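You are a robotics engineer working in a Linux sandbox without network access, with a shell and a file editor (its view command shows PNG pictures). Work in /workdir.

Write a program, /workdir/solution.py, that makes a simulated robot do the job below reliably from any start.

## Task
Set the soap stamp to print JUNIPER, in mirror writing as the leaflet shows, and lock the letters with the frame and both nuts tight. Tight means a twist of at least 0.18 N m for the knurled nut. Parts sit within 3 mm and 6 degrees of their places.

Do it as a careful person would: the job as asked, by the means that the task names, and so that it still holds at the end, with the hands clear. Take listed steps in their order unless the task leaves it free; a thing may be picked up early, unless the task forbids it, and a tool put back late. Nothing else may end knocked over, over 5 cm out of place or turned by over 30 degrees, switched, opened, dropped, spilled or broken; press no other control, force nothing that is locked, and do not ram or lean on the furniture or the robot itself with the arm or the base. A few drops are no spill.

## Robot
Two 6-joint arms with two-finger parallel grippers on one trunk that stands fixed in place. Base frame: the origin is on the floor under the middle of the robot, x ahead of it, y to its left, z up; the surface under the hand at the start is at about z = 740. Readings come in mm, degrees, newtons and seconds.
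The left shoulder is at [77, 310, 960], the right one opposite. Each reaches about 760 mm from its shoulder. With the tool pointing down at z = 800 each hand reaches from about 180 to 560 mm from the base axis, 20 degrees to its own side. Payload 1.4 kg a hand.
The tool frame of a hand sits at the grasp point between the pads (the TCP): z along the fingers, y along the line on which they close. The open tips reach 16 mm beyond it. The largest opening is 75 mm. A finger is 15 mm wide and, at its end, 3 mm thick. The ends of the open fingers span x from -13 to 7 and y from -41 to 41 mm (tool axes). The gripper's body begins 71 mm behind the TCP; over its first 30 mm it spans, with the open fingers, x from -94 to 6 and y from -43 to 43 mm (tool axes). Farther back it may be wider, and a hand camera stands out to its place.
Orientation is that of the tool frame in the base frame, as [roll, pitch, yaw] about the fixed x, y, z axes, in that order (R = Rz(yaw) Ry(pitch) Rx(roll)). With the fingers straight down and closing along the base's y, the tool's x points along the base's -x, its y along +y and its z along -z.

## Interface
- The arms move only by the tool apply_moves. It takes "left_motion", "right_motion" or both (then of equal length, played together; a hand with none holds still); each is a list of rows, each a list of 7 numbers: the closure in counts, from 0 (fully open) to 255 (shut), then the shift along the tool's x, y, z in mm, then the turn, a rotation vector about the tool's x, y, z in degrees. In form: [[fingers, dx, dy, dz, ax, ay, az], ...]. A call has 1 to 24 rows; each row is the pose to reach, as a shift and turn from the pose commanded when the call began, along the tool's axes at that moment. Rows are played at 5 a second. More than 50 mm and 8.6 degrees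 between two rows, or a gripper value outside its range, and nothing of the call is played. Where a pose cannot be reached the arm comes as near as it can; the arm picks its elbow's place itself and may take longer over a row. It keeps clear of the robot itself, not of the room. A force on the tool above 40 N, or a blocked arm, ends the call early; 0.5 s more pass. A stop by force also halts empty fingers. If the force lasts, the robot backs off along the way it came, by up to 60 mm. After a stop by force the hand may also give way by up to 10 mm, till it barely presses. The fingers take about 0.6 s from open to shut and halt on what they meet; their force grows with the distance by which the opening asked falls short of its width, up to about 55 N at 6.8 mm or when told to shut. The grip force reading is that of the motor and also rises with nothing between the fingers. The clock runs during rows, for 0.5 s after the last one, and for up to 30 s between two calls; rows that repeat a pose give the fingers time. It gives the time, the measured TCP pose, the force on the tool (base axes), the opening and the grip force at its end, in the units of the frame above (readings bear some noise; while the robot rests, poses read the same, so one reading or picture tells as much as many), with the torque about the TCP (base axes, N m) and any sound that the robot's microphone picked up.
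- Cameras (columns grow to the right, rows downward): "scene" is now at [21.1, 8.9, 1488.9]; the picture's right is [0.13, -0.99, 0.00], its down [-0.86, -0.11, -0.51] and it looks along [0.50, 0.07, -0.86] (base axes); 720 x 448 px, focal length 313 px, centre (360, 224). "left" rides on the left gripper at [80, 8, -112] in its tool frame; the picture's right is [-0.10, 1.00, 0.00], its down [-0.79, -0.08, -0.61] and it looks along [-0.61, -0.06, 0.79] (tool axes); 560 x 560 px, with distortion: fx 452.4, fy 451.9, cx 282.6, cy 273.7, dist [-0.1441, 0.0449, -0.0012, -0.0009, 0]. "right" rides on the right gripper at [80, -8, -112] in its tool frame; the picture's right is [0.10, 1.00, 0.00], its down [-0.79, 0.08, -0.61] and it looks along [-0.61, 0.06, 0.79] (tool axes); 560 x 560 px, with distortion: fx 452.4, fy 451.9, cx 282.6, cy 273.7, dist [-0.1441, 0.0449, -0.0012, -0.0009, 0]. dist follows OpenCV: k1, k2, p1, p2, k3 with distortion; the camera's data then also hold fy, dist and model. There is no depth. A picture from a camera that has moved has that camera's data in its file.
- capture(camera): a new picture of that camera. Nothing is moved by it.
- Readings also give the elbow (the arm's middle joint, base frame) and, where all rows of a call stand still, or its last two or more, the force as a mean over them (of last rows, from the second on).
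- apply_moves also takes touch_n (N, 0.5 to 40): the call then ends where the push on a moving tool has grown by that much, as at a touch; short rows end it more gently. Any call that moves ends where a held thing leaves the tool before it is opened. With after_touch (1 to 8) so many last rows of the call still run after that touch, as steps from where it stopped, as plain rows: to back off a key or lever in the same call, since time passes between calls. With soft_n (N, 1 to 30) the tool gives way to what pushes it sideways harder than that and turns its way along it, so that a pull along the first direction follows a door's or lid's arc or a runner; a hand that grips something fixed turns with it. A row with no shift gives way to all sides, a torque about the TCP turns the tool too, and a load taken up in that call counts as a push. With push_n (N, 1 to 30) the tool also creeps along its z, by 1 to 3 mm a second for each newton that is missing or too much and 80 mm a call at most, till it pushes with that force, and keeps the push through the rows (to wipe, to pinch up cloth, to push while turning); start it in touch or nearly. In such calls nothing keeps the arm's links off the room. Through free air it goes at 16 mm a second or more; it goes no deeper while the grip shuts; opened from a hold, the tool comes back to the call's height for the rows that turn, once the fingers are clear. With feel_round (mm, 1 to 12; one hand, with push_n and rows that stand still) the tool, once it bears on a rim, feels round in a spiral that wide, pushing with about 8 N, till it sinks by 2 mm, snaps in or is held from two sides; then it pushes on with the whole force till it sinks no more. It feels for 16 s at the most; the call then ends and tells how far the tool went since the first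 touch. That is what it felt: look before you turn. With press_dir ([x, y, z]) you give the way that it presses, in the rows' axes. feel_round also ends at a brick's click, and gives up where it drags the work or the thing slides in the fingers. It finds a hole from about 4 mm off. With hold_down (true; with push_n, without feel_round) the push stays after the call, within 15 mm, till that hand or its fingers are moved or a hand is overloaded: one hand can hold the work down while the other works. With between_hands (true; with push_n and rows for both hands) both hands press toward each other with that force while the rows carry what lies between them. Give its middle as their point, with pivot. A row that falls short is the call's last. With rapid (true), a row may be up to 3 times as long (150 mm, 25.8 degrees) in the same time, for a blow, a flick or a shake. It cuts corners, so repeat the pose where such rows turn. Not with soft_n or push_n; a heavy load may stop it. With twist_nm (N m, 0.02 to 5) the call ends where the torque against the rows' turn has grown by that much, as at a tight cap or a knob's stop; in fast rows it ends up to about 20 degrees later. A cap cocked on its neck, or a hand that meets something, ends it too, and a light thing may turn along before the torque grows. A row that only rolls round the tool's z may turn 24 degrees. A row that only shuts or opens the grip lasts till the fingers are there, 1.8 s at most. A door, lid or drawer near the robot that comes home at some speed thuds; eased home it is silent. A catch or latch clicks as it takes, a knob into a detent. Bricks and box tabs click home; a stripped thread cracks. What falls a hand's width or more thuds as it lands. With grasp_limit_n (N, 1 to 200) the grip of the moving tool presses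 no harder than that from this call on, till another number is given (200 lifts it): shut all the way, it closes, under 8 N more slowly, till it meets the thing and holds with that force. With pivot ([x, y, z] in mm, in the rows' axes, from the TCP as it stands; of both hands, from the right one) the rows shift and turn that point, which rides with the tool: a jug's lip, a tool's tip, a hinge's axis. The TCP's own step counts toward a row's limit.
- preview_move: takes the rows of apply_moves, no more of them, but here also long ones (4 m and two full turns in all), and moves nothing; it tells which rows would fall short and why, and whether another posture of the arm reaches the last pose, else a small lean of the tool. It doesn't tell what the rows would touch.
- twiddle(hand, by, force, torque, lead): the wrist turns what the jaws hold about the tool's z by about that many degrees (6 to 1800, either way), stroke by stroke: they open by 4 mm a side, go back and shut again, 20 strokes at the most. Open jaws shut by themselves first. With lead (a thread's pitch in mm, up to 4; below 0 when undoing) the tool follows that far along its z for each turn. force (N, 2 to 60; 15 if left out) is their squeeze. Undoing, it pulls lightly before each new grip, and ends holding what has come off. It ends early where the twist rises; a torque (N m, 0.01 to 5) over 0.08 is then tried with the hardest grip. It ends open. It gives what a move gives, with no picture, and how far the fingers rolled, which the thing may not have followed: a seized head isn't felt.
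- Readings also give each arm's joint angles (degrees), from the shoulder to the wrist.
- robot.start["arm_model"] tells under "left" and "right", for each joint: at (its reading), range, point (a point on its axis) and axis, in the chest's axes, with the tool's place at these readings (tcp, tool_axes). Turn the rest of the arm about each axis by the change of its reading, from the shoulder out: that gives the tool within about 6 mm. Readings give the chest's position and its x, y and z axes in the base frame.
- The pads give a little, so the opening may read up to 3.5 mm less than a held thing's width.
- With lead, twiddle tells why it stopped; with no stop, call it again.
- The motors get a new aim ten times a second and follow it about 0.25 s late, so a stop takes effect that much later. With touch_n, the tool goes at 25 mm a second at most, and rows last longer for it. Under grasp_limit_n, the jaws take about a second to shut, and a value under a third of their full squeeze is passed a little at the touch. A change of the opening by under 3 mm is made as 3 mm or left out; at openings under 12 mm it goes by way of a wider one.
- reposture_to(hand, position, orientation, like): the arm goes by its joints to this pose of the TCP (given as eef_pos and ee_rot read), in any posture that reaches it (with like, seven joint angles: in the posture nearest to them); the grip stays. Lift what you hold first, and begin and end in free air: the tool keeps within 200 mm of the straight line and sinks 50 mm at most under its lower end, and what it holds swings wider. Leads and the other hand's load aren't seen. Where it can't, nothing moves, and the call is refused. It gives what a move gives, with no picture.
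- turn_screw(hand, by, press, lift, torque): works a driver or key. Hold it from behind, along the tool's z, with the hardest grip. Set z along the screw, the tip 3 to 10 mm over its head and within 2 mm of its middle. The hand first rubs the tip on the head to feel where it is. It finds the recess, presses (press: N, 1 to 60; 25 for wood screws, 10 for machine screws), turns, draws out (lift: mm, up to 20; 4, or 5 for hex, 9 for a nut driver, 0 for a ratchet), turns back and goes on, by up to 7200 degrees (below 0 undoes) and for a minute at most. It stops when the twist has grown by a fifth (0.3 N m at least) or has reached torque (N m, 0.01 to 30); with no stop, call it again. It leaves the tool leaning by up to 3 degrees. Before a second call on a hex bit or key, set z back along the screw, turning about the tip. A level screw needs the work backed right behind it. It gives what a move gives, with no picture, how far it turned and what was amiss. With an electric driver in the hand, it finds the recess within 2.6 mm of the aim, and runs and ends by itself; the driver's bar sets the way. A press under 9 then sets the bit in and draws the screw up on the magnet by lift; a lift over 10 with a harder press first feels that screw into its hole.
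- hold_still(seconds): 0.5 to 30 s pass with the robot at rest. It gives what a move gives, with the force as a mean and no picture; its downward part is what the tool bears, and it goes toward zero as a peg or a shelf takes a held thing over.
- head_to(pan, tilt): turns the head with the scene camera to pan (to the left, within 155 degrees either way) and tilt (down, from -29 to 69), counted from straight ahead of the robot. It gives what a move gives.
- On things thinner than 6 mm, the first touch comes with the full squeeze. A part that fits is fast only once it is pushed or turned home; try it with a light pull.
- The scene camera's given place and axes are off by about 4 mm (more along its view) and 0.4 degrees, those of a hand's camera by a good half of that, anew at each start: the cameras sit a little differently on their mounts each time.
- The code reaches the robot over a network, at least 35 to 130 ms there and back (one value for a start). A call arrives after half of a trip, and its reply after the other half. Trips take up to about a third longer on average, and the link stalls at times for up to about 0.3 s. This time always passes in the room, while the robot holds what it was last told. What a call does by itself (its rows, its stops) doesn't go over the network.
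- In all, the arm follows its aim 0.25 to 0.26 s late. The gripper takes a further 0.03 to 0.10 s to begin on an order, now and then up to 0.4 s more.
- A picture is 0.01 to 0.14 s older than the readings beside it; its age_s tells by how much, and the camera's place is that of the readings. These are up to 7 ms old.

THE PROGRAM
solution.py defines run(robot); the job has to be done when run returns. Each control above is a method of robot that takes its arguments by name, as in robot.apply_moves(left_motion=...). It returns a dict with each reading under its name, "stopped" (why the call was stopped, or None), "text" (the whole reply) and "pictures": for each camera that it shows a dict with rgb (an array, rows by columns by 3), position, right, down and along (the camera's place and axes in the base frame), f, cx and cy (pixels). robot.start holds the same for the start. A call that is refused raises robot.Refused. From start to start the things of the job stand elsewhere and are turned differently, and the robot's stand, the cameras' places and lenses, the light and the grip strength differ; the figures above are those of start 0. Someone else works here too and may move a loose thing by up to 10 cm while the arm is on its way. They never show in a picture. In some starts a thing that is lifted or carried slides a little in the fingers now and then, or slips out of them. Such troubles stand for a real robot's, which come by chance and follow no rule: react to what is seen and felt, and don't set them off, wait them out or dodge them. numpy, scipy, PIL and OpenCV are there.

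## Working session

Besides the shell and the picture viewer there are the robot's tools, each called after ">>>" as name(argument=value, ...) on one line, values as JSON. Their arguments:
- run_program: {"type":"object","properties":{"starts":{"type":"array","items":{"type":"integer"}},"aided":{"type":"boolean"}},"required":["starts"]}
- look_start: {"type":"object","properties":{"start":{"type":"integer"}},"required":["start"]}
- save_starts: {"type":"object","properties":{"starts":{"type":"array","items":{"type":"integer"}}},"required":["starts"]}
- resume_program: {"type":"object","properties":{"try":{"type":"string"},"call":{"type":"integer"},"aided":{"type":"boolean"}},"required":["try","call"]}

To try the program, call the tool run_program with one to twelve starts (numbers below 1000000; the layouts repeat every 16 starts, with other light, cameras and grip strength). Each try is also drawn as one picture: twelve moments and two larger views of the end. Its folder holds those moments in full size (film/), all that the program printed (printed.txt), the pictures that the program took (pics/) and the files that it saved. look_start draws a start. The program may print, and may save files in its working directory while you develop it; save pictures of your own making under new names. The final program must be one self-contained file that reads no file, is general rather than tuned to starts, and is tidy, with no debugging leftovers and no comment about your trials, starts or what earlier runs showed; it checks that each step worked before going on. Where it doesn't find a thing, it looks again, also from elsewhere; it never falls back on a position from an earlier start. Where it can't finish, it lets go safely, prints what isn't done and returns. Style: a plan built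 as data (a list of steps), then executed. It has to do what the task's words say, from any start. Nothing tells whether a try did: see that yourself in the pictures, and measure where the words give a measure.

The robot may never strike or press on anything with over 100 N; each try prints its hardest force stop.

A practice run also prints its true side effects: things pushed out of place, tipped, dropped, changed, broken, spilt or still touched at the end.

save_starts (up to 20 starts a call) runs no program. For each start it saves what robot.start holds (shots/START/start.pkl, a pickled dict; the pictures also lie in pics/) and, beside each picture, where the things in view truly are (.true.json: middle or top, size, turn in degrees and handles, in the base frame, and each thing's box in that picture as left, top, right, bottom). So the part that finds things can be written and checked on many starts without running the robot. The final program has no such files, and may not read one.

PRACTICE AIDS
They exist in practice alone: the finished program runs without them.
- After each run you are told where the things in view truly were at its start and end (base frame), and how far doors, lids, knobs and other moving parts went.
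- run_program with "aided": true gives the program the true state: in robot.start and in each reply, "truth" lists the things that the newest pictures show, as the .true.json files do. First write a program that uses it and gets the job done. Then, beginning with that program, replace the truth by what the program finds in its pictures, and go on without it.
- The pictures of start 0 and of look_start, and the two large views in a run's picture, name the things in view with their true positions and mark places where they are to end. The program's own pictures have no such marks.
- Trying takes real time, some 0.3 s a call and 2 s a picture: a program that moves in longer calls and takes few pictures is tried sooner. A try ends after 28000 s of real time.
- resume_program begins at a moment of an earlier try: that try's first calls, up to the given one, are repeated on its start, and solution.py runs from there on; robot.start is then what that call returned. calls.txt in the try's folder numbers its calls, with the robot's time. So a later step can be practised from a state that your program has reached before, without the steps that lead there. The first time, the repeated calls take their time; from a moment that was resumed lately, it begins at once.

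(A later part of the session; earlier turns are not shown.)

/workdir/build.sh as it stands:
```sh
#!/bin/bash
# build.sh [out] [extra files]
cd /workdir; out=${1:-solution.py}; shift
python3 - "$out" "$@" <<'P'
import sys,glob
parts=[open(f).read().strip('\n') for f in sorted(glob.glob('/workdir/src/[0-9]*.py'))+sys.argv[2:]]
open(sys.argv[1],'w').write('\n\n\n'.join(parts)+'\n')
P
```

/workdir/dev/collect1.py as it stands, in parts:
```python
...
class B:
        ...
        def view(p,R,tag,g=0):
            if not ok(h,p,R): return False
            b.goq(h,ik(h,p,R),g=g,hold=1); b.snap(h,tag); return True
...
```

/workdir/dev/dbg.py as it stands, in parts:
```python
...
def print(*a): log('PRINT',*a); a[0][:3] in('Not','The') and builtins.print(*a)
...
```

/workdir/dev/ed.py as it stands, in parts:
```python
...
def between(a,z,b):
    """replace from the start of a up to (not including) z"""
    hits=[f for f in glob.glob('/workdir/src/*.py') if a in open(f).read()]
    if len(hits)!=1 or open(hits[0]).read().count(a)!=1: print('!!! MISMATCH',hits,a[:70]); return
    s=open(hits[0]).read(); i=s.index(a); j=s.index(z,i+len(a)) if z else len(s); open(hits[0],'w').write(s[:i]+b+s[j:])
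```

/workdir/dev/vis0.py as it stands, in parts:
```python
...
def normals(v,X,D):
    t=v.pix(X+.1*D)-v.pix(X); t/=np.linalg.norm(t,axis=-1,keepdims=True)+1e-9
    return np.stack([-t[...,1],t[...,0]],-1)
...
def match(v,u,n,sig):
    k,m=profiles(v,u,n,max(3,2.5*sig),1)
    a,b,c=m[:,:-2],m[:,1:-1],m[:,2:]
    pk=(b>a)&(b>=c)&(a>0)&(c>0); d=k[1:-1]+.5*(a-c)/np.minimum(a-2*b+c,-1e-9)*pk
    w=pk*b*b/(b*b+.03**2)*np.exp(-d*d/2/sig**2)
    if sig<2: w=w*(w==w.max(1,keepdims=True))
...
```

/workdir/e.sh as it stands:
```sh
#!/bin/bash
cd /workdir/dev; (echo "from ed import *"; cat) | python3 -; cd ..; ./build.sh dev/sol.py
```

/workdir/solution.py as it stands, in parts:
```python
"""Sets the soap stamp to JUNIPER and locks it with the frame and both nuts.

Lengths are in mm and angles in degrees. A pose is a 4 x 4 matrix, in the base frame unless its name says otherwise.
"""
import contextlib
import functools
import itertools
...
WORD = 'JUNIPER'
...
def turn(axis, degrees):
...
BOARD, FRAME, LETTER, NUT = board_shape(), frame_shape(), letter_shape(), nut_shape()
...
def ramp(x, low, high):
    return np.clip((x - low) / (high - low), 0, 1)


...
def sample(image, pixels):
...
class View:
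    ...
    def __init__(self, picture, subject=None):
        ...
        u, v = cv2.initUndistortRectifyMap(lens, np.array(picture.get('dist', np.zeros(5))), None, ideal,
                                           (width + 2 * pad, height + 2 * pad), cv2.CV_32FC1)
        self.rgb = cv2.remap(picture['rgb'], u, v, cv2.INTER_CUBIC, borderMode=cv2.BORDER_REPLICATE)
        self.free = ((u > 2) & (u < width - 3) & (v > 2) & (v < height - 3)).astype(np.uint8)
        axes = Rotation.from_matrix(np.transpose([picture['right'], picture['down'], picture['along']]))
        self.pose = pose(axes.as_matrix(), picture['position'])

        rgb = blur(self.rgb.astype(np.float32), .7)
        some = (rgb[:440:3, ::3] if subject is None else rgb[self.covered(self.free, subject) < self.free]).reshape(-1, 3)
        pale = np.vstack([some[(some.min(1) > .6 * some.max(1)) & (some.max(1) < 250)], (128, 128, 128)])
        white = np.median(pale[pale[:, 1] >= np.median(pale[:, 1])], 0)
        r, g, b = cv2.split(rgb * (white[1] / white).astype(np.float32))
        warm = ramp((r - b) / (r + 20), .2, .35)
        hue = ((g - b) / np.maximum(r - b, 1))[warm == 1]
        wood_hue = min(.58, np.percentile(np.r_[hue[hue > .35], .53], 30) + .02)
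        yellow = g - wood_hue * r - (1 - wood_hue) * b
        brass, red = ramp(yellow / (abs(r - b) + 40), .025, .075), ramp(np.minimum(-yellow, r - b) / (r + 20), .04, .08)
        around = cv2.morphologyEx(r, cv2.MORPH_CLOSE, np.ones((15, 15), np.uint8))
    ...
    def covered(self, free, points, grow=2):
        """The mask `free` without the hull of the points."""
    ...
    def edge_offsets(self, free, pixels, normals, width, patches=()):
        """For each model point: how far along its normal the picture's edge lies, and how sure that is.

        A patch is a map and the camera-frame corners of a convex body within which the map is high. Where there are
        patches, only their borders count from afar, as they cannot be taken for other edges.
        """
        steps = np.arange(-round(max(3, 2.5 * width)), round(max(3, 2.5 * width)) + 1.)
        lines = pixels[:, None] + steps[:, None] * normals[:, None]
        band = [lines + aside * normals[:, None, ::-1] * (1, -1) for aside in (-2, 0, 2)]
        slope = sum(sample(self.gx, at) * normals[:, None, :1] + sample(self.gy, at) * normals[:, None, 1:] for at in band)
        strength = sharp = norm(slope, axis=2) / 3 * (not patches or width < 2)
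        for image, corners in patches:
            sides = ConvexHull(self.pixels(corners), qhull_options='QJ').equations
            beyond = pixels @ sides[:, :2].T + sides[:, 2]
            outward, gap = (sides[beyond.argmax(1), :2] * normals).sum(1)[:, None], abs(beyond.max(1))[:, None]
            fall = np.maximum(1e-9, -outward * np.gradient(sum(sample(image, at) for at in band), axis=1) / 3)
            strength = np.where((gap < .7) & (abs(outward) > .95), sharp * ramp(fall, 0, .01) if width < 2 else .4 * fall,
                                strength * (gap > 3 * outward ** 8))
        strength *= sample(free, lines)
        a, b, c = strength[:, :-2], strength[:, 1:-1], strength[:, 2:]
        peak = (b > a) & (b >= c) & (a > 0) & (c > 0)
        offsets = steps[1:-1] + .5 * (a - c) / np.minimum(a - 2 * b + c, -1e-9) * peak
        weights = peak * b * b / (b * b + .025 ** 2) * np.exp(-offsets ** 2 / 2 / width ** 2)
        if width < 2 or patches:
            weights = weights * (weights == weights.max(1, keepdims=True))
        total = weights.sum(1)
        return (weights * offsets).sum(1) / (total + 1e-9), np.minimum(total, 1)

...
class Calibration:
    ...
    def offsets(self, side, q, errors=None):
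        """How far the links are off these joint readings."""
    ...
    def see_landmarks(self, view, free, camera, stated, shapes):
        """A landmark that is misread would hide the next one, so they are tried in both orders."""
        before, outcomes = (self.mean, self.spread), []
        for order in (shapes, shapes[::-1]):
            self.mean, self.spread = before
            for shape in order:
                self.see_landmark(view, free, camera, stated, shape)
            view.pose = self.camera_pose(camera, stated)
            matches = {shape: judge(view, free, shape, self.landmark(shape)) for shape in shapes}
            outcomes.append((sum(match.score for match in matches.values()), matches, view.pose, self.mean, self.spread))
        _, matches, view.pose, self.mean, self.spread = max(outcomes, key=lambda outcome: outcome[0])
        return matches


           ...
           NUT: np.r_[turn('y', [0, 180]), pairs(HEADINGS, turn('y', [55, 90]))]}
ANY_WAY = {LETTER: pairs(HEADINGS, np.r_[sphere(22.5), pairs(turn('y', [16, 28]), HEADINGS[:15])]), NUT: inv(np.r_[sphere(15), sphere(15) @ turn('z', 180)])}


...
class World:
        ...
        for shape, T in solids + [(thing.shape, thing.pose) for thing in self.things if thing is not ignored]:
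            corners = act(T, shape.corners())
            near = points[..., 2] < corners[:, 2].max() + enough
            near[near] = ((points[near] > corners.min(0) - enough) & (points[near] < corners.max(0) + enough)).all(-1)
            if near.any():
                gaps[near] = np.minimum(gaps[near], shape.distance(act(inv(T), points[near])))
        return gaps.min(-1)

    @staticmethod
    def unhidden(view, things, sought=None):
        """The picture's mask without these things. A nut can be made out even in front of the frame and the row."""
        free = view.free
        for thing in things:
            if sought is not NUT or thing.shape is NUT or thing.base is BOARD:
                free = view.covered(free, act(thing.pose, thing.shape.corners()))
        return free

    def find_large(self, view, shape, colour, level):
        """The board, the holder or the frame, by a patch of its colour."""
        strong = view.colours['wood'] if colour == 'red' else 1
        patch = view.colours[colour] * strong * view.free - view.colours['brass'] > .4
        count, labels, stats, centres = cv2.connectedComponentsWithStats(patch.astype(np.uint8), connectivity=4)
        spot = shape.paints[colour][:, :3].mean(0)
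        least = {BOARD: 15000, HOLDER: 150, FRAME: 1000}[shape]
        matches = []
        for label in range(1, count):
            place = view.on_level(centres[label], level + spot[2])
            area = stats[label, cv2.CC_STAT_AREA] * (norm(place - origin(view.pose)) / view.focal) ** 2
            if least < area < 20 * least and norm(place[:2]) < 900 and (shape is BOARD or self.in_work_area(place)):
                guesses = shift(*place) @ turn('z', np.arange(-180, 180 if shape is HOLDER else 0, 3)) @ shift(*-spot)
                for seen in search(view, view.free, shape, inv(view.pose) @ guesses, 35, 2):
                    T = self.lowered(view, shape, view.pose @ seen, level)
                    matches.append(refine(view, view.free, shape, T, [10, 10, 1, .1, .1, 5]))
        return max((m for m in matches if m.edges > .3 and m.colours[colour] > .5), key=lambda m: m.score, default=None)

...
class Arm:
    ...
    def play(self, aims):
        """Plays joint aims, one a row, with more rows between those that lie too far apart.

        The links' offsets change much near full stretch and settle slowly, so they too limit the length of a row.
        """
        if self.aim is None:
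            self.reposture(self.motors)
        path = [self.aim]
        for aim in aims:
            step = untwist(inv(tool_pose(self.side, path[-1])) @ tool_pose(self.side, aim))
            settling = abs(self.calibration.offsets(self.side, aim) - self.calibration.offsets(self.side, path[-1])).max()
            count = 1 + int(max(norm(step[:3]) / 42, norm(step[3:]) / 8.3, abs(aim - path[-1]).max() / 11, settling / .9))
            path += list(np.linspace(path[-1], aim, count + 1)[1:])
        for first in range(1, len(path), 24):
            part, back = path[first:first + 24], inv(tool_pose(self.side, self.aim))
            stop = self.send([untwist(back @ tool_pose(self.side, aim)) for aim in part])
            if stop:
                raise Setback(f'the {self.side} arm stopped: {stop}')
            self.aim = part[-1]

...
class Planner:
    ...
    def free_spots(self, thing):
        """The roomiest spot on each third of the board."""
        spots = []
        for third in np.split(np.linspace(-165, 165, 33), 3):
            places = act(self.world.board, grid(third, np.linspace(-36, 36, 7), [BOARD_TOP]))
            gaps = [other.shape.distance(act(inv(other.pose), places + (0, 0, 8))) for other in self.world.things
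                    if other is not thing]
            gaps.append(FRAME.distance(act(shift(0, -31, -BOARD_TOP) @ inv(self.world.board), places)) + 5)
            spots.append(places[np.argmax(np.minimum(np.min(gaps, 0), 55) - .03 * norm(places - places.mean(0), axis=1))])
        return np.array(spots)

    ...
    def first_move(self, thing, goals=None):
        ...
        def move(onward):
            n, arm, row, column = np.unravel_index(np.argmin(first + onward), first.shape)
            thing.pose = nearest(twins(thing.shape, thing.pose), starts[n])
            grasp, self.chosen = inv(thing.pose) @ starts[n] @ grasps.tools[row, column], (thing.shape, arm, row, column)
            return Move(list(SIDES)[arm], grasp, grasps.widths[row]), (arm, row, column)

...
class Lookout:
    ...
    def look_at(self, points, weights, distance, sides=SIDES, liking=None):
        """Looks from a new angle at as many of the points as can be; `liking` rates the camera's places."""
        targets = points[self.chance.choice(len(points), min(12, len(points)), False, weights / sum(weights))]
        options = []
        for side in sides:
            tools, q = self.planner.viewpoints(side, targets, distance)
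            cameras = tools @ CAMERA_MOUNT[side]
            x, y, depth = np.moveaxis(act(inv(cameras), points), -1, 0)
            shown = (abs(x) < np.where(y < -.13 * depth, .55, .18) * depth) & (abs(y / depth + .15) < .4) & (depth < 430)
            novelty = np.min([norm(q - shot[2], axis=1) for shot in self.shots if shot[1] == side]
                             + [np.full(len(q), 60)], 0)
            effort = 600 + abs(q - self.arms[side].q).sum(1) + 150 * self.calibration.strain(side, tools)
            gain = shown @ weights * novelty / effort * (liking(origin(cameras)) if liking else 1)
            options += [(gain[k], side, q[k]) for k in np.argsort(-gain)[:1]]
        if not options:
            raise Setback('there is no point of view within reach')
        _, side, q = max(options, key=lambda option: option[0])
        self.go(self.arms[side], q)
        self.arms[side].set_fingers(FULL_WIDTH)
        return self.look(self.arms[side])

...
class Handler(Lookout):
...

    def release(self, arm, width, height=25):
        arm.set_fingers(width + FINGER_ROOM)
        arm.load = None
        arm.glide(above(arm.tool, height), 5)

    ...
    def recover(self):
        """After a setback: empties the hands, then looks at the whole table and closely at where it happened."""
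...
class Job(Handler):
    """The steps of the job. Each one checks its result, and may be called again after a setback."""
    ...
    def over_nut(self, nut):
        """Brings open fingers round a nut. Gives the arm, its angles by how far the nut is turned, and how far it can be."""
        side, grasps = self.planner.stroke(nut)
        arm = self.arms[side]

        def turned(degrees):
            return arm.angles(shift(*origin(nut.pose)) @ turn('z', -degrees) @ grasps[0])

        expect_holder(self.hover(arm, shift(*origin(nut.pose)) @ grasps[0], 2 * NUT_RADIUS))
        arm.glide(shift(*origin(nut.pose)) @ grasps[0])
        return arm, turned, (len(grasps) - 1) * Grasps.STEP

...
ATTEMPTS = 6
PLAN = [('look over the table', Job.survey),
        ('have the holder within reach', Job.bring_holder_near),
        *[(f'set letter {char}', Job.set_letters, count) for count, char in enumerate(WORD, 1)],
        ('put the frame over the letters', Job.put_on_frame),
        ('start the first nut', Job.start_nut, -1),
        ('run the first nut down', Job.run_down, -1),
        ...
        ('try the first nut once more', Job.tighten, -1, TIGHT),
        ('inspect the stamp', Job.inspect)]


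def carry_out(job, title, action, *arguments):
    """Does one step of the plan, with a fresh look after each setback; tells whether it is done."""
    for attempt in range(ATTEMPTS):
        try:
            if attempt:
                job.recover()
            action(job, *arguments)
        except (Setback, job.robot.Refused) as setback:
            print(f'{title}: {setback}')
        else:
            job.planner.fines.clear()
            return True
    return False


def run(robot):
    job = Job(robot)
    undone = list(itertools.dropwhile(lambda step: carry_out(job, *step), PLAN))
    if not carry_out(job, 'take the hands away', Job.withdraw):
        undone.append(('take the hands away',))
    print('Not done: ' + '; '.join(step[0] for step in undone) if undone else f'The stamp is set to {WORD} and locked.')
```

```bash
cd /workdir && ./e.sh <<'E'
rep('''        some = (rgb[:440:3, ::3] if subject is None else rgb[self.covered(self.free, subject) < self.free]).reshape(-1, 3)
''','''        part = np.s_[:440:3, ::3] if subject is None else self.covered(self.free, subject) < self.free
        some = rgb[part].reshape(-1, 3)
''')
rep('''        slope = sum(sample(self.gx, at) * normals[:, None, :1] + sample(self.gy, at) * normals[:, None, 1:] for at in band)''',
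'''        slope = sum(sample(self.gx, at) * normals[:, None, :1] + sample(self.gy, at) * normals[:, None, 1:]
                    for at in band)''')
rep('''            strength = np.where((gap < .7) & (abs(outward) > .95), sharp * ramp(fall, 0, .01) if width < 2 else .4 * fall,
                                strength * (gap > 3 * outward ** 8))''','''            border = sharp * ramp(fall, 0, .01) if width < 2 else .4 * fall
            strength = np.where((gap < .7) & (abs(outward) > .95), border, strength * (gap > 3 * outward ** 8))''')
rep('''            outcomes.append((sum(match.score for match in matches.values()), matches, view.pose, self.mean, self.spread))''',
'''            score = sum(match.score for match in matches.values())
            outcomes.append((score, matches, view.pose, self.mean, self.spread))''')
rep('''HEADINGS[:15])]), NUT: inv(''','''HEADINGS[:15])]),
           NUT: inv(''')
rep('''            settling = abs(self.calibration.offsets(self.side, aim) - self.calibration.offsets(self.side, path[-1])).max()
            count = 1 + int(max(norm(step[:3]) / 42, norm(step[3:]) / 8.3, abs(aim - path[-1]).max() / 11, settling / .9))
            path += list(np.linspace(path[-1], aim, count + 1)[1:])''','''            settling = self.calibration.offsets(self.side, aim) - self.calibration.offsets(self.side, path[-1])
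            rows = max(norm(step[:3]) / 42, norm(step[3:]) / 8.3, *abs(aim - path[-1]) / 11, *abs(settling) / .9)
            path += list(np.linspace(path[-1], aim, int(rows) + 2)[1:])''')
rep('''            spots.append(places[np.argmax(np.minimum(np.min(gaps, 0), 55) - .03 * norm(places - places.mean(0), axis=1))])''',
'''            room = np.minimum(np.min(gaps, 0), 55)
            spots.append(places[np.argmax(room - .03 * norm(places - places.mean(0), axis=1))])''')
rep('''            grasp, self.chosen = inv(thing.pose) @ starts[n] @ grasps.tools[row, column], (thing.shape, arm, row, column)
''','''            self.chosen = thing.shape, arm, row, column
            grasp = inv(thing.pose) @ starts[n] @ grasps.tools[row, column]
''')
rep('''            shown = (abs(x) < np.where(y < -.13 * depth, .55, .18) * depth) & (abs(y / depth + .15) < .4) & (depth < 430)
''','''            half_width = np.where(y < -.13 * depth, .55, .18) * depth
            shown = (abs(x) < half_width) & (abs(y / depth + .15) < .4) & (depth < 430)
''')
rep('''"""Brings open fingers round a nut. Gives the arm, its angles by how far the nut is turned, and how far it can be."""''',
'''"""Brings open fingers round a nut. Gives the arm, its angles by the nut's turn, and the longest turn."""''')
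rep('''count, labels, stats''','''count, _, stats''')
rep('''    def release(self, arm, width, height=25):''','''    @staticmethod
    def release(arm, width, height=25):''')
rep('''"""Sets the soap stamp to JUNIPER and locks it with the frame and both nuts.

''','''"""Sets the soap stamp to JUNIPER and locks it with the frame and both nuts.

The parts are found by fitting their shapes to the pictures. The board and the holder also serve as landmarks, which
tell how far each arm is off its readings. PLAN, at the end of the file, lists the steps, and run carries them out.

''')
between('''def carry_out(job''','''    print('Not done''','''def carry_out(job, title, action, *arguments):
    """Does one step of the plan, with a fresh look after each setback or failed fit; tells whether it is done."""
    for attempt in range(ATTEMPTS):
        try:
            if attempt:
                job.recover()
            action(job, *arguments)
        except (Setback, ValueError, job.robot.Refused) as setback:
            print(f'{title}: {setback}')
        else:
            job.planner.fines.clear()
            return True
    return False


def run(robot):
    job, undone = Job(robot), list(PLAN)
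    while undone and carry_out(job, *undone[0]):
        del undone[0]
    if not carry_out(job, *LAST_STEP):
        undone.append(LAST_STEP)
''')
rep('''    print('Not done: ' + '; '.join(step[0] for step in undone) if undone else f'The stamp is set to {WORD} and locked.')''',
'''    if undone:
        print('Not done: ' + '; '.join(title for title, *_ in undone))
    else:
        print(f'The stamp is set to {WORD} and locked.')''')
rep('''        ('inspect the stamp', Job.inspect)]
''','''        ('inspect the stamp', Job.inspect)]
LAST_STEP = ('let go and take the hands away', Job.withdraw)  # done however far the plan gets
''')
E
./build.sh; awk 'length>120{print FILENAME": "FNR": "length}' solution.py; tail -52 solution.py; python3 -c "import solution"; rm -rf __pycache__; cp solution.py final_v1.py
```

```text
    def inspect(self):
        """A last look at the word, the frame and the nuts."""
        self.look_at_holder()
        for nut in self.nuts.values():
            self.expect_down(nut)
        self.proofread()


# -------------------------------------------------------------------------------------------------------- plan

ATTEMPTS = 6
PLAN = [('look over the table', Job.survey),
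        ('have the holder within reach', Job.bring_holder_near),
        *[(f'set letter {char}', Job.set_letters, count) for count, char in enumerate(WORD, 1)],
        ('put the frame over the letters', Job.put_on_frame),
        ('start the first nut', Job.start_nut, -1),
        ('run the first nut down', Job.run_down, -1),
        ('start the second nut', Job.start_nut, 1),
        ('run the second nut down', Job.run_down, 1),
        ('make the second nut snug', Job.tighten, 1, TIGHT / 2),
        ('tighten the first nut', Job.tighten, -1, TIGHT),
        ('tighten the second nut', Job.tighten, 1, TIGHT),
        ('try the first nut once more', Job.tighten, -1, TIGHT),
        ('inspect the stamp', Job.inspect)]
LAST_STEP = ('let go and take the hands away', Job.withdraw)  # done however far the plan gets


def carry_out(job, title, action, *arguments):
    """Does one step of the plan, with a fresh look after each setback or failed fit; tells whether it is done."""
    for attempt in range(ATTEMPTS):
        try:
            if attempt:
                job.recover()
            action(job, *arguments)
        except (Setback, ValueError, job.robot.Refused) as setback:
            print(f'{title}: {setback}')
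        else:
            job.planner.fines.clear()
            return True
    return False


def run(robot):
    job, undone = Job(robot), list(PLAN)
    while undone and carry_out(job, *undone[0]):
        del undone[0]
    if not carry_out(job, *LAST_STEP):
        undone.append(LAST_STEP)
    if undone:
        print('Not done: ' + '; '.join(title for title, *_ in undone))
    else:
        print(f'The stamp is set to {WORD} and locked.')
```

>>> run_program(starts=[70003,70004,70005,70006,70007,70008,70009,70010,70011,70012,70013,70014])

```text
start 70003: the program ran to its end; ended at 1230 s after 579 calls; force stops 0; side effects: none; picture: runs/034_start70003/film.png
truly, at the start (base frame, mm): type holder middle [574.0, 161.0, 760.0], turned -93.0 degrees; letter j type block middle [447.0, 136.0, 760.0], turned 171.0 degrees; letter u type block middle [423.0, 3.0, 760.0], turned 81.0 degrees; letter n type block middle [468.0, 282.0, 760.0], turned -52.0 degrees; letter i type block middle [399.0, -42.0, 760.0], turned -161.0 degrees; letter p type block middle [381.0, 193.0, 752.0], turned 1.0 degrees; letter e type block middle [482.0, -81.0, 751.0], turned 176.0 degrees; letter r type block middle [425.0, 304.0, 760.0], turned 96.0 degrees; locking frame middle [486.0, 140.0, 759.0], turned -90.0 degrees; knurled nut middle [478.0, 376.0, 750.0], turned 60.0 degrees; knurled nut middle [414.0, 43.0, 758.0], turned 23.0 degrees; letter a type block middle [419.0, 222.0, 760.0], turned -90.0 degrees; letter l type block middle [419.0, 99.0, 760.0], turned -90.0 degrees; type board middle [455.0, 140.0, 747.0], turned -90.0 degrees; gift tray middle [565.0, -220.0, 754.0], turned -90.0 degrees; face cloth middle [511.0, 490.0,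 760.0], its own corners [[598.0, 525.0, 772.0], [522.0, 450.0, 742.0], [586.0, 447.0, 747.0], [394.0, 587.0, 750.0]], 28% lying open
truly, at the end (base frame, mm): type holder middle [572.0, 161.0, 760.0], turned -96.0 degrees; letter j type block middle [568.0, 124.0, 766.0], turned -96.0 degrees; letter u type block middle [569.0, 136.0, 766.0], turned -96.0 degrees; letter n type block middle [570.0, 148.0, 766.0], turned 84.0 degrees; letter i type block middle [571.0, 160.0, 766.0], turned -96.0 degrees; letter p type block middle [573.0, 172.0, 766.0], turned -96.0 degrees; letter e type block middle [574.0, 184.0, 766.0], turned -96.0 degrees; letter r type block middle [575.0, 197.0, 766.0], turned -96.0 degrees; locking frame middle [572.0, 161.0, 764.0], turned -97.0 degrees; knurled nut middle [565.0, 94.0, 778.0], turned -40.0 degrees; knurled nut middle [579.0, 229.0, 778.0], turned -51.0 degrees; new lavender soap bar middle [373.0, -664.0, 770.0], turned -1.0 degrees; face cloth middle [511.0, 490.0, 760.0], its own corners [[598.0, 525.0, 772.0], [522.0, 450.0, 742.0], [586.0, 447.0, 747.0], [394.0, 587.0, 750.0]], 28% lying open; new lavender soap bar middle [370.0, -721.0, 770.0], turned 1.0 degrees; letter a type block middle [419.0, 222.0, 760.0], turned -90.0 degrees; date sign middle [495.0, -690.0, 770.0], turned -90.0 degrees
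The stamp is set to JUNIPER and locked.

start 70004: the program ran to its end; ended at 1504 s after 654 calls; force stops 0; side effects: none; picture: runs/034_start70004/film.png
truly, at the start (base frame, mm): type holder middle [530.0, 213.0, 760.0], turned -96.0 degrees; letter j type block middle [334.0, 173.0, 752.0], turned 2.0 degrees; letter u type block middle [388.0, -65.0, 746.0], turned -10.0 degrees; letter n type block middle [383.0, 344.0, 752.0], turned 151.0 degrees; letter i type block middle [489.0, -18.0, 746.0], turned -164.0 degrees; letter p type block middle [373.0, 269.0, 760.0], turned -178.0 degrees; letter e type block middle [454.0, 30.0, 760.0], turned 119.0 degrees; letter r type block middle [422.0, 265.0, 760.0], turned 63.0 degrees; locking frame middle [436.0, 140.0, 759.0], turned -90.0 degrees; knurled nut middle [334.0, 22.0, 750.0], turned 9.0 degrees; knurled nut middle [428.0, -14.0, 758.0], turned 75.0 degrees; letter a type block middle [369.0, 222.0, 760.0], turned -90.0 degrees; letter l type block middle [369.0, 99.0, 760.0], turned -90.0 degrees; type board middle [405.0, 140.0, 747.0], turned -90.0 degrees; gift tray middle [515.0, -220.0, 754.0], turned -90.0 degrees; leaflet middle [678.0, 140.0, 873.0], turned -90.0 degrees
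truly, at the end (base frame, mm): type holder middle [514.0, 214.0, 760.0], turned -96.0 degrees; letter j type block middle [510.0, 177.0, 766.0], turned -96.0 degrees; letter u type block middle [512.0, 189.0, 766.0], turned -96.0 degrees; letter n type block middle [513.0, 201.0, 766.0], turned -96.0 degrees; letter i type block middle [514.0, 213.0, 766.0], turned -96.0 degrees; letter p type block middle [515.0, 225.0, 766.0], turned -95.0 degrees; letter e type block middle [516.0, 237.0, 766.0], turned -95.0 degrees; letter r type block middle [517.0, 249.0, 766.0], turned -96.0 degrees; locking frame middle [513.0, 213.0, 764.0], turned 84.0 degrees; knurled nut middle [507.0, 146.0, 778.0], turned 143.0 degrees; knurled nut middle [521.0, 282.0, 778.0], turned 144.0 degrees; new lavender soap bar middle [323.0, -664.0, 770.0], turned -1.0 degrees; face cloth middle [461.0, 490.0, 760.0], its own corners [[548.0, 525.0, 772.0], [472.0, 450.0, 742.0], [536.0, 447.0, 747.0], [344.0, 587.0, 750.0]], 28% lying open; new lavender soap bar middle [320.0, -721.0, 770.0], turned 1.0 degrees; date sign middle [445.0, -690.0, 770.0], turned -90.0 degrees; letter a type block middle [369.0, 222.0, 760.0], turned -90.0 degrees
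tighten the second nut: the holder is not where it was
The stamp is set to JUNIPER and locked.

start 70005: the program ran to its end; ended at 1313 s after 609 calls; force stops 0; side effects: none; picture: runs/034_start70005/film.png
truly, at the start (base frame, mm): type holder middle [417.0, 81.0, 760.0], turned 90.0 degrees; letter j type block middle [297.0, -32.0, 760.0], turned 170.0 degrees; letter u type block middle [324.0, -92.0, 760.0], turned 60.0 degrees; letter n type block middle [233.0, 107.0, 752.0], turned 160.0 degrees; letter i type block middle [317.0, -177.0, 746.0], turned 64.0 degrees; letter p type block middle [252.0, 226.0, 760.0], turned 14.0 degrees; letter e type block middle [264.0, -167.0, 746.0], turned -85.0 degrees; letter r type block middle [275.0, 45.0, 760.0], turned 21.0 degrees; locking frame middle [336.0, 40.0, 759.0], turned -90.0 degrees; knurled nut middle [313.0, 191.0, 758.0], turned 148.0 degrees; knurled nut middle [376.0, -164.0, 750.0], turned -151.0 degrees; letter a type block middle [269.0, 122.0, 760.0], turned -90.0 degrees; type board middle [305.0, 40.0, 747.0], turned -90.0 degrees; letter l type block middle [269.0, -1.0, 760.0], turned -90.0 degrees; leaflet middle [580.0, 38.0, 873.0], turned -89.0 degrees; gift tray middle [415.0, -320.0, 754.0], turned -90.0 degrees
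truly, at the end (base frame, mm): type holder middle [418.0, 81.0, 760.0], turned 90.0 degrees; letter j type block middle [417.0, 118.0, 766.0], turned 90.0 degrees; letter u type block middle [417.0, 106.0, 766.0], turned 90.0 degrees; letter n type block middle [417.0, 94.0, 766.0], turned 90.0 degrees; letter i type block middle [417.0, 82.0, 766.0], turned -90.0 degrees; letter p type block middle [417.0, 70.0, 766.0], turned 90.0 degrees; letter e type block middle [417.0, 58.0, 766.0], turned 89.0 degrees; letter r type block middle [417.0, 44.0, 766.0], turned 89.0 degrees; locking frame middle [418.0, 80.0, 764.0], turned -91.0 degrees; knurled nut middle [418.0, 149.0, 778.0], turned -163.0 degrees; knurled nut middle [417.0, 13.0, 778.0], turned 54.0 degrees; face cloth middle [361.0, 390.0, 760.0], its own corners [[448.0, 425.0, 772.0], [372.0, 350.0, 742.0], [436.0, 347.0, 747.0], [245.0, 487.0, 750.0]], 28% lying open; gift tray middle [415.0, -320.0, 754.0], turned -90.0 degrees; guest soap middle [506.0, 455.0, 752.0], turned -87.0 degrees; slatted soap dish middle [512.0, 343.0, 749.0], turned -90.0 degrees; date sign middle [345.0, -790.0, 770.0], turned -90.0 degrees
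The stamp is set to JUNIPER and locked.

start 70006: the program ran to its end; ended at 1089 s after 506 calls; force stops 0; side effects: none; picture: runs/034_start70006/film.png
truly, at the start (base frame, mm): type holder middle [528.0, 140.0, 760.0], turned -90.0 degrees; letter j type block middle [367.0, 267.0, 760.0], turned -180.0 degrees; letter u type block middle [337.0, 43.0, 752.0], turned 2.0 degrees; letter n type block middle [451.0, 328.0, 760.0], turned 103.0 degrees; letter i type block middle [337.0, 121.0, 752.0], turned 180.0 degrees; letter p type block middle [411.0, 343.0, 756.0], turned 162.0 degrees; letter e type block middle [383.0, -12.0, 760.0], turned 39.0 degrees; letter r type block middle [477.0, 123.0, 752.0], turned 21.0 degrees; locking frame middle [436.0, 140.0, 759.0], turned -90.0 degrees; knurled nut middle [451.0, 275.0, 758.0], turned -31.0 degrees; knurled nut middle [351.0, 180.0, 758.0], turned 55.0 degrees; letter l type block middle [369.0, 99.0, 760.0], turned -90.0 degrees; letter a type block middle [369.0, 222.0, 760.0], turned -90.0 degrees; type board middle [405.0, 140.0, 747.0], turned -90.0 degrees; gift tray middle [515.0, -220.0, 754.0], turned -90.0 degrees; face cloth middle [461.0, 490.0, 760.0], its own corners [[548.0, 525.0, 772.0], [472.0, 450.0, 742.0], [536.0, 447.0, 747.0], [345.0, 587.0, 750.0]], 28% lying open
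truly, at the end (base frame, mm): type holder middle [527.0, 140.0, 760.0], turned -90.0 degrees; letter j type block middle [527.0, 103.0, 766.0], turned -90.0 degrees; letter u type block middle [527.0, 115.0, 766.0], turned -90.0 degrees; letter n type block middle [527.0, 127.0, 766.0], turned 90.0 degrees; letter i type block middle [527.0, 139.0, 766.0], turned 90.0 degrees; letter p type block middle [527.0, 151.0, 766.0], turned -90.0 degrees; letter e type block middle [526.0, 163.0, 766.0], turned -90.0 degrees; letter r type block middle [526.0, 175.0, 766.0], turned -90.0 degrees; locking frame middle [526.0, 140.0, 764.0], turned -90.0 degrees; knurled nut middle [527.0, 72.0, 778.0], turned 118.0 degrees; knurled nut middle [527.0, 208.0, 778.0], turned 137.0 degrees; new lavender soap bar middle [323.0, -664.0, 770.0], turned -1.0 degrees; face cloth middle [461.0, 490.0, 760.0], its own corners [[548.0, 525.0, 772.0], [472.0, 450.0, 742.0], [536.0, 447.0, 747.0], [345.0, 587.0, 750.0]], 28% lying open; new lavender soap bar middle [320.0, -721.0, 770.0], turned 1.0 degrees; letter a type block middle [369.0, 222.0, 760.0], turned -90.0 degrees; date sign middle [445.0, -690.0, 770.0], turned -90.0 degrees
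The stamp is set to JUNIPER and locked.

start 70007: the program ran to its end; ended at 1427 s after 608 calls; force stops 0; side effects: none; picture: runs/034_start70007/film.png
truly, at the start (base frame, mm): type holder middle [526.0, -41.0, 760.0], turned -91.0 degrees; letter j type block middle [488.0, 105.0, 746.0], turned 156.0 degrees; letter u type block middle [480.0, -199.0, 756.0], turned -103.0 degrees; letter n type block middle [412.0, 170.0, 760.0], turned -12.0 degrees; letter i type block middle [334.0, -5.0, 752.0], turned -12.0 degrees; letter p type block middle [355.0, 195.0, 746.0], turned 105.0 degrees; letter e type block middle [391.0, -6.0, 760.0], turned -25.0 degrees; letter r type block middle [417.0, -167.0, 760.0], turned -34.0 degrees; locking frame middle [436.0, -10.0, 759.0], turned -90.0 degrees; knurled nut middle [394.0, 125.0, 758.0], turned -123.0 degrees; knurled nut middle [412.0, -215.0, 750.0], turned 168.0 degrees; letter l type block middle [369.0, -51.0, 760.0], turned -90.0 degrees; face cloth middle [461.0, 340.0, 760.0], its own corners [[548.0, 375.0, 772.0], [472.0, 300.0, 742.0], [536.0, 297.0, 747.0], [345.0, 437.0, 750.0]], 28% lying open; type board middle [405.0, -10.0, 747.0], turned -90.0 degrees; letter a type block middle [369.0, 72.0, 760.0], turned -90.0 degrees; gift tray middle [515.0, -370.0, 754.0], turned -90.0 degrees
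truly, at the end (base frame, mm): type holder middle [525.0, -41.0, 760.0], turned -92.0 degrees; letter j type block middle [524.0, -78.0, 766.0], turned -92.0 degrees; letter u type block middle [524.0, -66.0, 766.0], turned -92.0 degrees; letter n type block middle [525.0, -54.0, 766.0], turned -92.0 degrees; letter i type block middle [525.0, -42.0, 766.0], turned 88.0 degrees; letter p type block middle [525.0, -30.0, 766.0], turned -92.0 degrees; letter e type block middle [526.0, -18.0, 766.0], turned -92.0 degrees; letter r type block middle [526.0, -4.0, 766.0], turned -92.0 degrees; locking frame middle [524.0, -41.0, 764.0], turned -92.0 degrees; knurled nut middle [523.0, -109.0, 778.0], turned -103.0 degrees; knurled nut middle [527.0, 27.0, 778.0], turned 169.0 degrees; face cloth middle [461.0, 340.0, 760.0], its own corners [[548.0, 375.0, 772.0], [472.0, 300.0, 742.0], [536.0, 297.0, 747.0], [345.0, 437.0, 750.0]], 28% lying open; gift tray middle [515.0, -370.0, 754.0], turned -90.0 degrees; guest soap middle [606.0, 405.0, 752.0], turned -87.0 degrees; new lavender soap bar middle [323.0, -814.0, 770.0], turned -1.0 degrees; slatted soap dish middle [612.0, 293.0, 749.0], turned -90.0 degrees
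The stamp is set to JUNIPER and locked.

start 70008: the program ran to its end; ended at 1209 s after 548 calls; force stops 0; side effects: none; picture: runs/034_start70008/film.png
truly, at the start (base frame, mm): type holder middle [463.0, 41.0, 760.0], turned -88.0 degrees; letter j type block middle [280.0, 226.0, 746.0], turned -60.0 degrees; letter u type block middle [345.0, -99.0, 760.0], turned -175.0 degrees; letter n type block middle [382.0, 241.0, 752.0], turned 124.0 degrees; letter i type block middle [302.0, -105.0, 760.0], turned 84.0 degrees; letter p type block middle [316.0, 133.0, 760.0], turned -103.0 degrees; letter e type block middle [322.0, 55.0, 760.0], turned 119.0 degrees; letter r type block middle [428.0, 220.0, 752.0], turned 54.0 degrees; locking frame middle [374.0, 21.0, 759.0], turned -89.0 degrees; knurled nut middle [369.0, 161.0, 758.0], turned 91.0 degrees; knurled nut middle [387.0, -119.0, 758.0], turned 87.0 degrees; letter a type block middle [306.0, 102.0, 760.0], turned -89.0 degrees; type board middle [343.0, 20.0, 747.0], turned -89.0 degrees; letter l type block middle [308.0, -21.0, 760.0], turned -89.0 degrees; gift tray middle [465.0, -320.0, 754.0], turned -90.0 degrees; leaflet middle [628.0, 28.0, 873.0], turned -91.0 degrees
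truly, at the end (base frame, mm): type holder middle [463.0, 41.0, 760.0], turned -89.0 degrees; letter j type block middle [463.0, 4.0, 766.0], turned -89.0 degrees; letter u type block middle [463.0, 16.0, 766.0], turned -89.0 degrees; letter n type block middle [463.0, 28.0, 766.0], turned 91.0 degrees; letter i type block middle [463.0, 40.0, 766.0], turned 91.0 degrees; letter p type block middle [463.0, 52.0, 766.0], turned -90.0 degrees; letter e type block middle [462.0, 64.0, 766.0], turned -90.0 degrees; letter r type block middle [463.0, 77.0, 766.0], turned -89.0 degrees; locking frame middle [463.0, 42.0, 764.0], turned -89.0 degrees; knurled nut middle [462.0, 109.0, 778.0], turned -32.0 degrees; knurled nut middle [464.0, -27.0, 778.0], turned -149.0 degrees; face cloth middle [411.0, 390.0, 760.0], its own corners [[498.0, 425.0, 772.0], [422.0, 350.0, 742.0], [486.0, 347.0, 747.0], [295.0, 487.0, 750.0]], 28% lying open; gift tray middle [465.0, -320.0, 754.0], turned -90.0 degrees; new lavender soap bar middle [273.0, -764.0, 770.0], turned -1.0 degrees; guest soap middle [556.0, 455.0, 752.0], turned -87.0 degrees; slatted soap dish middle [562.0, 343.0, 749.0], turned -90.0 degrees
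The stamp is set to JUNIPER and locked.

start 70009: the program ran to its end; ended at 1732 s after 807 calls; force stops 0; side effects: none; picture: runs/034_start70009/film.png
truly, at the start (base frame, mm): type holder middle [635.0, 62.0, 760.0], turned -88.0 degrees; letter j type block middle [432.0, 100.0, 752.0], turned -94.0 degrees; letter u type block middle [579.0, -88.0, 756.0], turned -63.0 degrees; letter n type block middle [514.0, 274.0, 752.0], turned -3.0 degrees; letter i type block middle [452.0, -132.0, 760.0], turned -173.0 degrees; letter p type block middle [469.0, 204.0, 760.0], turned -90.0 degrees; letter e type block middle [563.0, 218.0, 760.0], turned 41.0 degrees; letter r type block middle [424.0, 23.0, 746.0], turned 170.0 degrees; locking frame middle [536.0, 40.0, 759.0], turned -90.0 degrees; knurled nut middle [485.0, 80.0, 758.0], turned -19.0 degrees; knurled nut middle [407.0, -85.0, 750.0], turned -68.0 degrees; letter l type block middle [469.0, -1.0, 760.0], turned -90.0 degrees; type board middle [505.0, 40.0, 747.0], turned -90.0 degrees; gift tray middle [615.0, -320.0, 754.0], turned -90.0 degrees; letter a type block middle [469.0, 122.0, 760.0], turned -90.0 degrees; face cloth middle [561.0, 390.0, 760.0], its own corners [[648.0, 425.0, 772.0], [572.0, 350.0, 742.0], [636.0, 347.0, 747.0], [445.0, 487.0, 750.0]], 28% lying open
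truly, at the end (base frame, mm): type holder middle [594.0, 62.0, 760.0], turned -86.0 degrees; letter j type block middle [596.0, 25.0, 766.0], turned -86.0 degrees; letter u type block middle [595.0, 37.0, 766.0], turned -86.0 degrees; letter n type block middle [594.0, 49.0, 766.0], turned 94.0 degrees; letter i type block middle [593.0, 61.0, 766.0], turned 94.0 degrees; letter p type block middle [593.0, 73.0, 766.0], turned -86.0 degrees; letter e type block middle [592.0, 85.0, 766.0], turned -86.0 degrees; letter r type block middle [591.0, 98.0, 766.0], turned -87.0 degrees; locking frame middle [594.0, 61.0, 764.0], turned -87.0 degrees; knurled nut middle [589.0, 130.0, 778.0], turned 98.0 degrees; knurled nut middle [598.0, -6.0, 778.0], turned -30.0 degrees; face cloth middle [561.0, 390.0, 760.0], its own corners [[648.0, 425.0, 772.0], [572.0, 350.0, 742.0], [636.0, 347.0, 747.0], [445.0, 487.0, 750.0]], 28% lying open; new lavender soap bar middle [423.0, -764.0, 770.0], turned -1.0 degrees; gift tray middle [615.0, -320.0, 754.0], turned -90.0 degrees; new lavender soap bar middle [420.0, -821.0, 770.0], turned 1.0 degrees
The stamp is set to JUNIPER and locked.

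start 70010: the program ran to its end; ended at 1265 s after 570 calls; force stops 0; side effects: none; picture: runs/034_start70010/film.png
truly, at the start (base frame, mm): type holder middle [430.0, -47.0, 760.0], turned 86.0 degrees; letter j type block middle [285.0, 172.0, 760.0], turned -144.0 degrees; letter u type block middle [259.0, -113.0, 760.0], turned -4.0 degrees; letter n type block middle [284.0, 241.0, 752.0], turned 73.0 degrees; letter i type block middle [308.0, -138.0, 760.0], turned 151.0 degrees; letter p type block middle [336.0, 257.0, 746.0], turned 21.0 degrees; letter e type block middle [380.0, 204.0, 752.0], turned -178.0 degrees; letter r type block middle [363.0, -139.0, 760.0], turned 16.0 degrees; locking frame middle [336.0, 40.0, 759.0], turned -90.0 degrees; knurled nut middle [344.0, -73.0, 758.0], turned 9.0 degrees; knurled nut middle [245.0, -165.0, 750.0], turned -175.0 degrees; letter a type block middle [269.0, 122.0, 760.0], turned -90.0 degrees; letter l type block middle [269.0, -1.0, 760.0], turned -90.0 degrees; type board middle [305.0, 40.0, 747.0], turned -90.0 degrees; leaflet middle [578.0, 40.0, 873.0], turned -90.0 degrees; gift tray middle [415.0, -320.0, 754.0], turned -90.0 degrees
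truly, at the end (base frame, mm): type holder middle [430.0, -47.0, 760.0], turned 85.0 degrees; letter j type block middle [433.0, -10.0, 766.0], turned 85.0 degrees; letter u type block middle [432.0, -22.0, 766.0], turned 85.0 degrees; letter n type block middle [431.0, -34.0, 766.0], turned -95.0 degrees; letter i type block middle [430.0, -46.0, 766.0], turned 85.0 degrees; letter p type block middle [429.0, -58.0, 766.0], turned 84.0 degrees; letter e type block middle [428.0, -70.0, 766.0], turned 84.0 degrees; letter r type block middle [427.0, -83.0, 766.0], turned 84.0 degrees; locking frame middle [431.0, -47.0, 764.0], turned -95.0 degrees; knurled nut middle [424.0, -115.0, 778.0], turned 11.0 degrees; knurled nut middle [436.0, 21.0, 778.0], turned -13.0 degrees; face cloth middle [361.0, 390.0, 760.0], its own corners [[448.0, 425.0, 772.0], [372.0, 350.0, 742.0], [437.0, 347.0, 747.0], [244.0, 487.0, 750.0]], 29% lying open; gift tray middle [415.0, -320.0, 754.0], turned -90.0 degrees; guest soap middle [506.0, 455.0, 752.0], turned -87.0 degrees; slatted soap dish middle [512.0, 343.0, 749.0], turned -90.0 degrees; guest soap middle [581.0, 455.0, 752.0], turned -92.0 degrees
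set letter P: the left arm stopped: stopped in row 9 (left hand): the held thing left the tool; the commanded pose is now the measured one
The stamp is set to JUNIPER and locked.

start 70011: the program ran to its end; ended at 1068 s after 510 calls; force stops 0; side effects: none; picture: runs/034_start70011/film.png
truly, at the start (base frame, mm): type holder middle [476.0, 213.0, 760.0], turned -89.0 degrees; letter j type block middle [307.0, 342.0, 760.0], turned -33.0 degrees; letter u type block middle [282.0, 132.0, 752.0], turned 179.0 degrees; letter n type block middle [281.0, 298.0, 752.0], turned 60.0 degrees; letter i type block middle [319.0, 26.0, 760.0], turned -90.0 degrees; letter p type block middle [280.0, 206.0, 752.0], turned -67.0 degrees; letter e type block middle [284.0, 245.0, 752.0], turned 176.0 degrees; letter r type block middle [365.0, 314.0, 760.0], turned -167.0 degrees; locking frame middle [386.0, 190.0, 759.0], turned -90.0 degrees; knurled nut middle [426.0, 381.0, 750.0], turned 91.0 degrees; knurled nut middle [383.0, 50.0, 758.0], turned 90.0 degrees; letter a type block middle [319.0, 272.0, 760.0], turned -90.0 degrees; letter l type block middle [319.0, 149.0, 760.0], turned -90.0 degrees; type board middle [355.0, 190.0, 747.0], turned -90.0 degrees; face cloth middle [411.0, 540.0, 760.0], its own corners [[498.0, 575.0, 772.0], [422.0, 500.0, 742.0], [486.0, 497.0, 747.0], [294.0, 637.0, 750.0]], 28% lying open; leaflet middle [626.0, 190.0, 873.0], turned -90.0 degrees
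truly, at the end (base frame, mm): type holder middle [476.0, 213.0, 760.0], turned -89.0 degrees; letter j type block middle [476.0, 176.0, 766.0], turned -89.0 degrees; letter u type block middle [476.0, 188.0, 766.0], turned -90.0 degrees; letter n type block middle [476.0, 200.0, 766.0], turned 90.0 degrees; letter i type block middle [476.0, 212.0, 766.0], turned 91.0 degrees; letter p type block middle [476.0, 224.0, 766.0], turned -90.0 degrees; letter e type block middle [476.0, 236.0, 766.0], turned -90.0 degrees; letter r type block middle [475.0, 248.0, 766.0], turned -89.0 degrees; locking frame middle [475.0, 212.0, 764.0], turned -90.0 degrees; knurled nut middle [477.0, 145.0, 778.0], turned -78.0 degrees; knurled nut middle [475.0, 281.0, 778.0], turned -2.0 degrees; new lavender soap bar middle [273.0, -614.0, 770.0], turned -1.0 degrees; face cloth middle [411.0, 540.0, 760.0], its own corners [[498.0, 575.0, 772.0], [422.0, 500.0, 742.0], [486.0, 497.0, 747.0], [294.0, 637.0, 750.0]], 28% lying open; new lavender soap bar middle [270.0, -671.0, 770.0], turned 1.0 degrees; date sign middle [395.0, -640.0, 770.0], turned -90.0 degrees; letter a type block middle [319.0, 272.0, 760.0], turned -90.0 degrees
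The stamp is set to JUNIPER and locked.

start 70012: the program ran to its end; ended at 1397 s after 619 calls; force stops 0; side effects: none; picture: runs/034_start70012/film.png
truly, at the start (base frame, mm): type holder middle [424.0, 14.0, 760.0], turned 85.0 degrees; letter j type block middle [283.0, 244.0, 756.0], turned -147.0 degrees; letter u type block middle [232.0, -55.0, 752.0], turned -30.0 degrees; letter n type block middle [311.0, -118.0, 760.0], turned 171.0 degrees; letter i type block middle [378.0, -116.0, 752.0], turned -97.0 degrees; letter p type block middle [229.0, 166.0, 746.0], turned 125.0 degrees; letter e type block middle [269.0, -42.0, 760.0], turned -90.0 degrees; letter r type block middle [212.0, 77.0, 751.0], turned 93.0 degrees; locking frame middle [336.0, 40.0, 759.0], turned -90.0 degrees; knurled nut middle [379.0, 142.0, 752.0], turned 87.0 degrees; knurled nut middle [361.0, -161.0, 750.0], turned 52.0 degrees; letter a type block middle [269.0, 122.0, 760.0], turned -90.0 degrees; gift tray middle [415.0, -320.0, 754.0], turned -90.0 degrees; letter l type block middle [269.0, -1.0, 760.0], turned -90.0 degrees; type board middle [305.0, 40.0, 747.0], turned -90.0 degrees; leaflet middle [578.0, 40.0, 873.0], turned -90.0 degrees
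truly, at the end (base frame, mm): type holder middle [423.0, 14.0, 760.0], turned 84.0 degrees; letter j type block middle [427.0, 51.0, 766.0], turned 84.0 degrees; letter u type block middle [425.0, 39.0, 766.0], turned 84.0 degrees; letter n type block middle [425.0, 27.0, 766.0], turned 84.0 degrees; letter i type block middle [423.0, 16.0, 766.0], turned -96.0 degrees; letter p type block middle [422.0, 4.0, 766.0], turned 84.0 degrees; letter e type block middle [421.0, -8.0, 766.0], turned 84.0 degrees; letter r type block middle [420.0, -20.0, 766.0], turned 84.0 degrees; locking frame middle [424.0, 14.0, 764.0], turned -96.0 degrees; knurled nut middle [430.0, 82.0, 778.0], turned 62.0 degrees; knurled nut middle [416.0, -53.0, 778.0], turned 122.0 degrees; face cloth middle [361.0, 390.0, 760.0], its own corners [[448.0, 425.0, 772.0], [372.0, 350.0, 742.0], [436.0, 347.0, 747.0], [245.0, 487.0, 750.0]], 29% lying open; gift tray middle [415.0, -320.0, 754.0], turned -90.0 degrees; guest soap middle [506.0, 455.0, 752.0], turned -87.0 degrees; slatted soap dish middle [512.0, 343.0, 749.0], turned -90.0 degrees; guest soap middle [581.0, 455.0, 752.0], turned -92.0 degrees
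The stamp is set to JUNIPER and locked.

start 70013: the program ran to its end; ended at 1535 s after 667 calls; force stops 0; side effects: none; picture: runs/034_start70013/film.png
truly, at the start (base frame, mm): type holder middle [579.0, 119.0, 760.0], turned -95.0 degrees; letter j type block middle [413.0, 308.0, 746.0], turned 118.0 degrees; letter u type block middle [534.0, -62.0, 746.0], turned 138.0 degrees; letter n type block middle [378.0, 231.0, 746.0], turned -36.0 degrees; letter i type block middle [499.0, -94.0, 760.0], turned 163.0 degrees; letter p type block middle [483.0, 271.0, 760.0], turned -52.0 degrees; letter e type block middle [370.0, -12.0, 746.0], turned -152.0 degrees; letter r type block middle [382.0, 281.0, 752.0], turned 170.0 degrees; locking frame middle [486.0, 90.0, 759.0], turned -90.0 degrees; knurled nut middle [503.0, 226.0, 758.0], turned -11.0 degrees; knurled nut middle [483.0, -50.0, 758.0], turned 90.0 degrees; letter l type block middle [419.0, 49.0, 760.0], turned -90.0 degrees; face cloth middle [511.0, 440.0, 760.0], its own corners [[598.0, 475.0, 772.0], [522.0, 400.0, 742.0], [586.0, 397.0, 747.0], [394.0, 537.0, 750.0]], 28% lying open; type board middle [455.0, 90.0, 747.0], turned -90.0 degrees; gift tray middle [565.0, -270.0, 754.0], turned -90.0 degrees; letter a type block middle [419.0, 172.0, 760.0], turned -90.0 degrees
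truly, at the end (base frame, mm): type holder middle [565.0, 123.0, 760.0], turned -92.0 degrees; letter j type block middle [563.0, 86.0, 766.0], turned -92.0 degrees; letter u type block middle [564.0, 98.0, 766.0], turned -92.0 degrees; letter n type block middle [564.0, 110.0, 766.0], turned 88.0 degrees; letter i type block middle [565.0, 122.0, 766.0], turned 88.0 degrees; letter p type block middle [565.0, 134.0, 766.0], turned -92.0 degrees; letter e type block middle [566.0, 146.0, 766.0], turned -92.0 degrees; letter r type block middle [566.0, 158.0, 766.0], turned -92.0 degrees; locking frame middle [565.0, 124.0, 764.0], turned -93.0 degrees; knurled nut middle [562.0, 55.0, 778.0], turned -111.0 degrees; knurled nut middle [568.0, 190.0, 778.0], turned 148.0 degrees; face cloth middle [511.0, 440.0, 760.0], its own corners [[598.0, 475.0, 772.0], [522.0, 400.0, 742.0], [586.0, 397.0, 747.0], [394.0, 537.0, 750.0]], 28% lying open; new lavender soap bar middle [373.0, -714.0, 770.0], turned -1.0 degrees; new lavender soap bar middle [370.0, -771.0, 770.0], turned 1.0 degrees; letter a type block middle [419.0, 172.0, 760.0], turned -90.0 degrees; date sign middle [495.0, -740.0, 770.0], turned -90.0 degrees
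The stamp is set to JUNIPER and locked.

start 70014: the program ran to its end; ended at 1158 s after 535 calls; force stops 0; side effects: none; picture: runs/034_start70014/film.png
truly, at the start (base frame, mm): type holder middle [513.0, 27.0, 760.0], turned -88.0 degrees; letter j type block middle [330.0, 94.0, 752.0], turned 69.0 degrees; letter u type block middle [332.0, -118.0, 752.0], turned -97.0 degrees; letter n type block middle [331.0, -3.0, 752.0], turned -54.0 degrees; letter i type block middle [407.0, -193.0, 760.0], turned -157.0 degrees; letter p type block middle [389.0, 121.0, 760.0], turned -76.0 degrees; letter e type block middle [328.0, -155.0, 746.0], turned -39.0 degrees; letter r type block middle [346.0, 167.0, 760.0], turned 130.0 degrees; locking frame middle [436.0, -10.0, 759.0], turned -90.0 degrees; knurled nut middle [476.0, 184.0, 750.0], turned -44.0 degrees; knurled nut middle [450.0, -177.0, 758.0], turned -128.0 degrees; letter l type block middle [369.0, -51.0, 760.0], turned -90.0 degrees; face cloth middle [461.0, 340.0, 760.0], its own corners [[548.0, 375.0, 772.0], [472.0, 300.0, 742.0], [536.0, 297.0, 747.0], [345.0, 437.0, 750.0]], 28% lying open; type board middle [405.0, -10.0, 747.0], turned -90.0 degrees; gift tray middle [515.0, -370.0, 754.0], turned -90.0 degrees; letter a type block middle [369.0, 72.0, 760.0], turned -90.0 degrees
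truly, at the end (base frame, mm): type holder middle [511.0, 27.0, 760.0], turned -89.0 degrees; letter n type block middle [512.0, 14.0, 766.0], turned -89.0 degrees; letter i type block middle [512.0, 26.0, 766.0], turned -89.0 degrees; letter p type block middle [511.0, 38.0, 766.0], turned -89.0 degrees; letter e type block middle [511.0, 50.0, 766.0], turned -89.0 degrees; letter r type block middle [511.0, 63.0, 766.0], turned -89.0 degrees; locking frame middle [511.0, 27.0, 764.0], turned -89.0 degrees; knurled nut middle [513.0, -41.0, 778.0], turned 111.0 degrees; knurled nut middle [510.0, 95.0, 778.0], turned 65.0 degrees; face cloth middle [461.0, 340.0, 760.0], its own corners [[548.0, 375.0, 772.0], [472.0, 300.0, 742.0], [536.0, 297.0, 747.0], [345.0, 437.0, 750.0]], 28% lying open; gift tray middle [515.0, -370.0, 754.0], turned -90.0 degrees; new lavender soap bar middle [323.0, -814.0, 770.0], turned -1.0 degrees; guest soap middle [606.0, 405.0, 752.0], turned -87.0 degrees; slatted soap dish middle [612.0, 293.0, 749.0], turned -90.0 degrees
The stamp is set to JUNIPER and locked.
```

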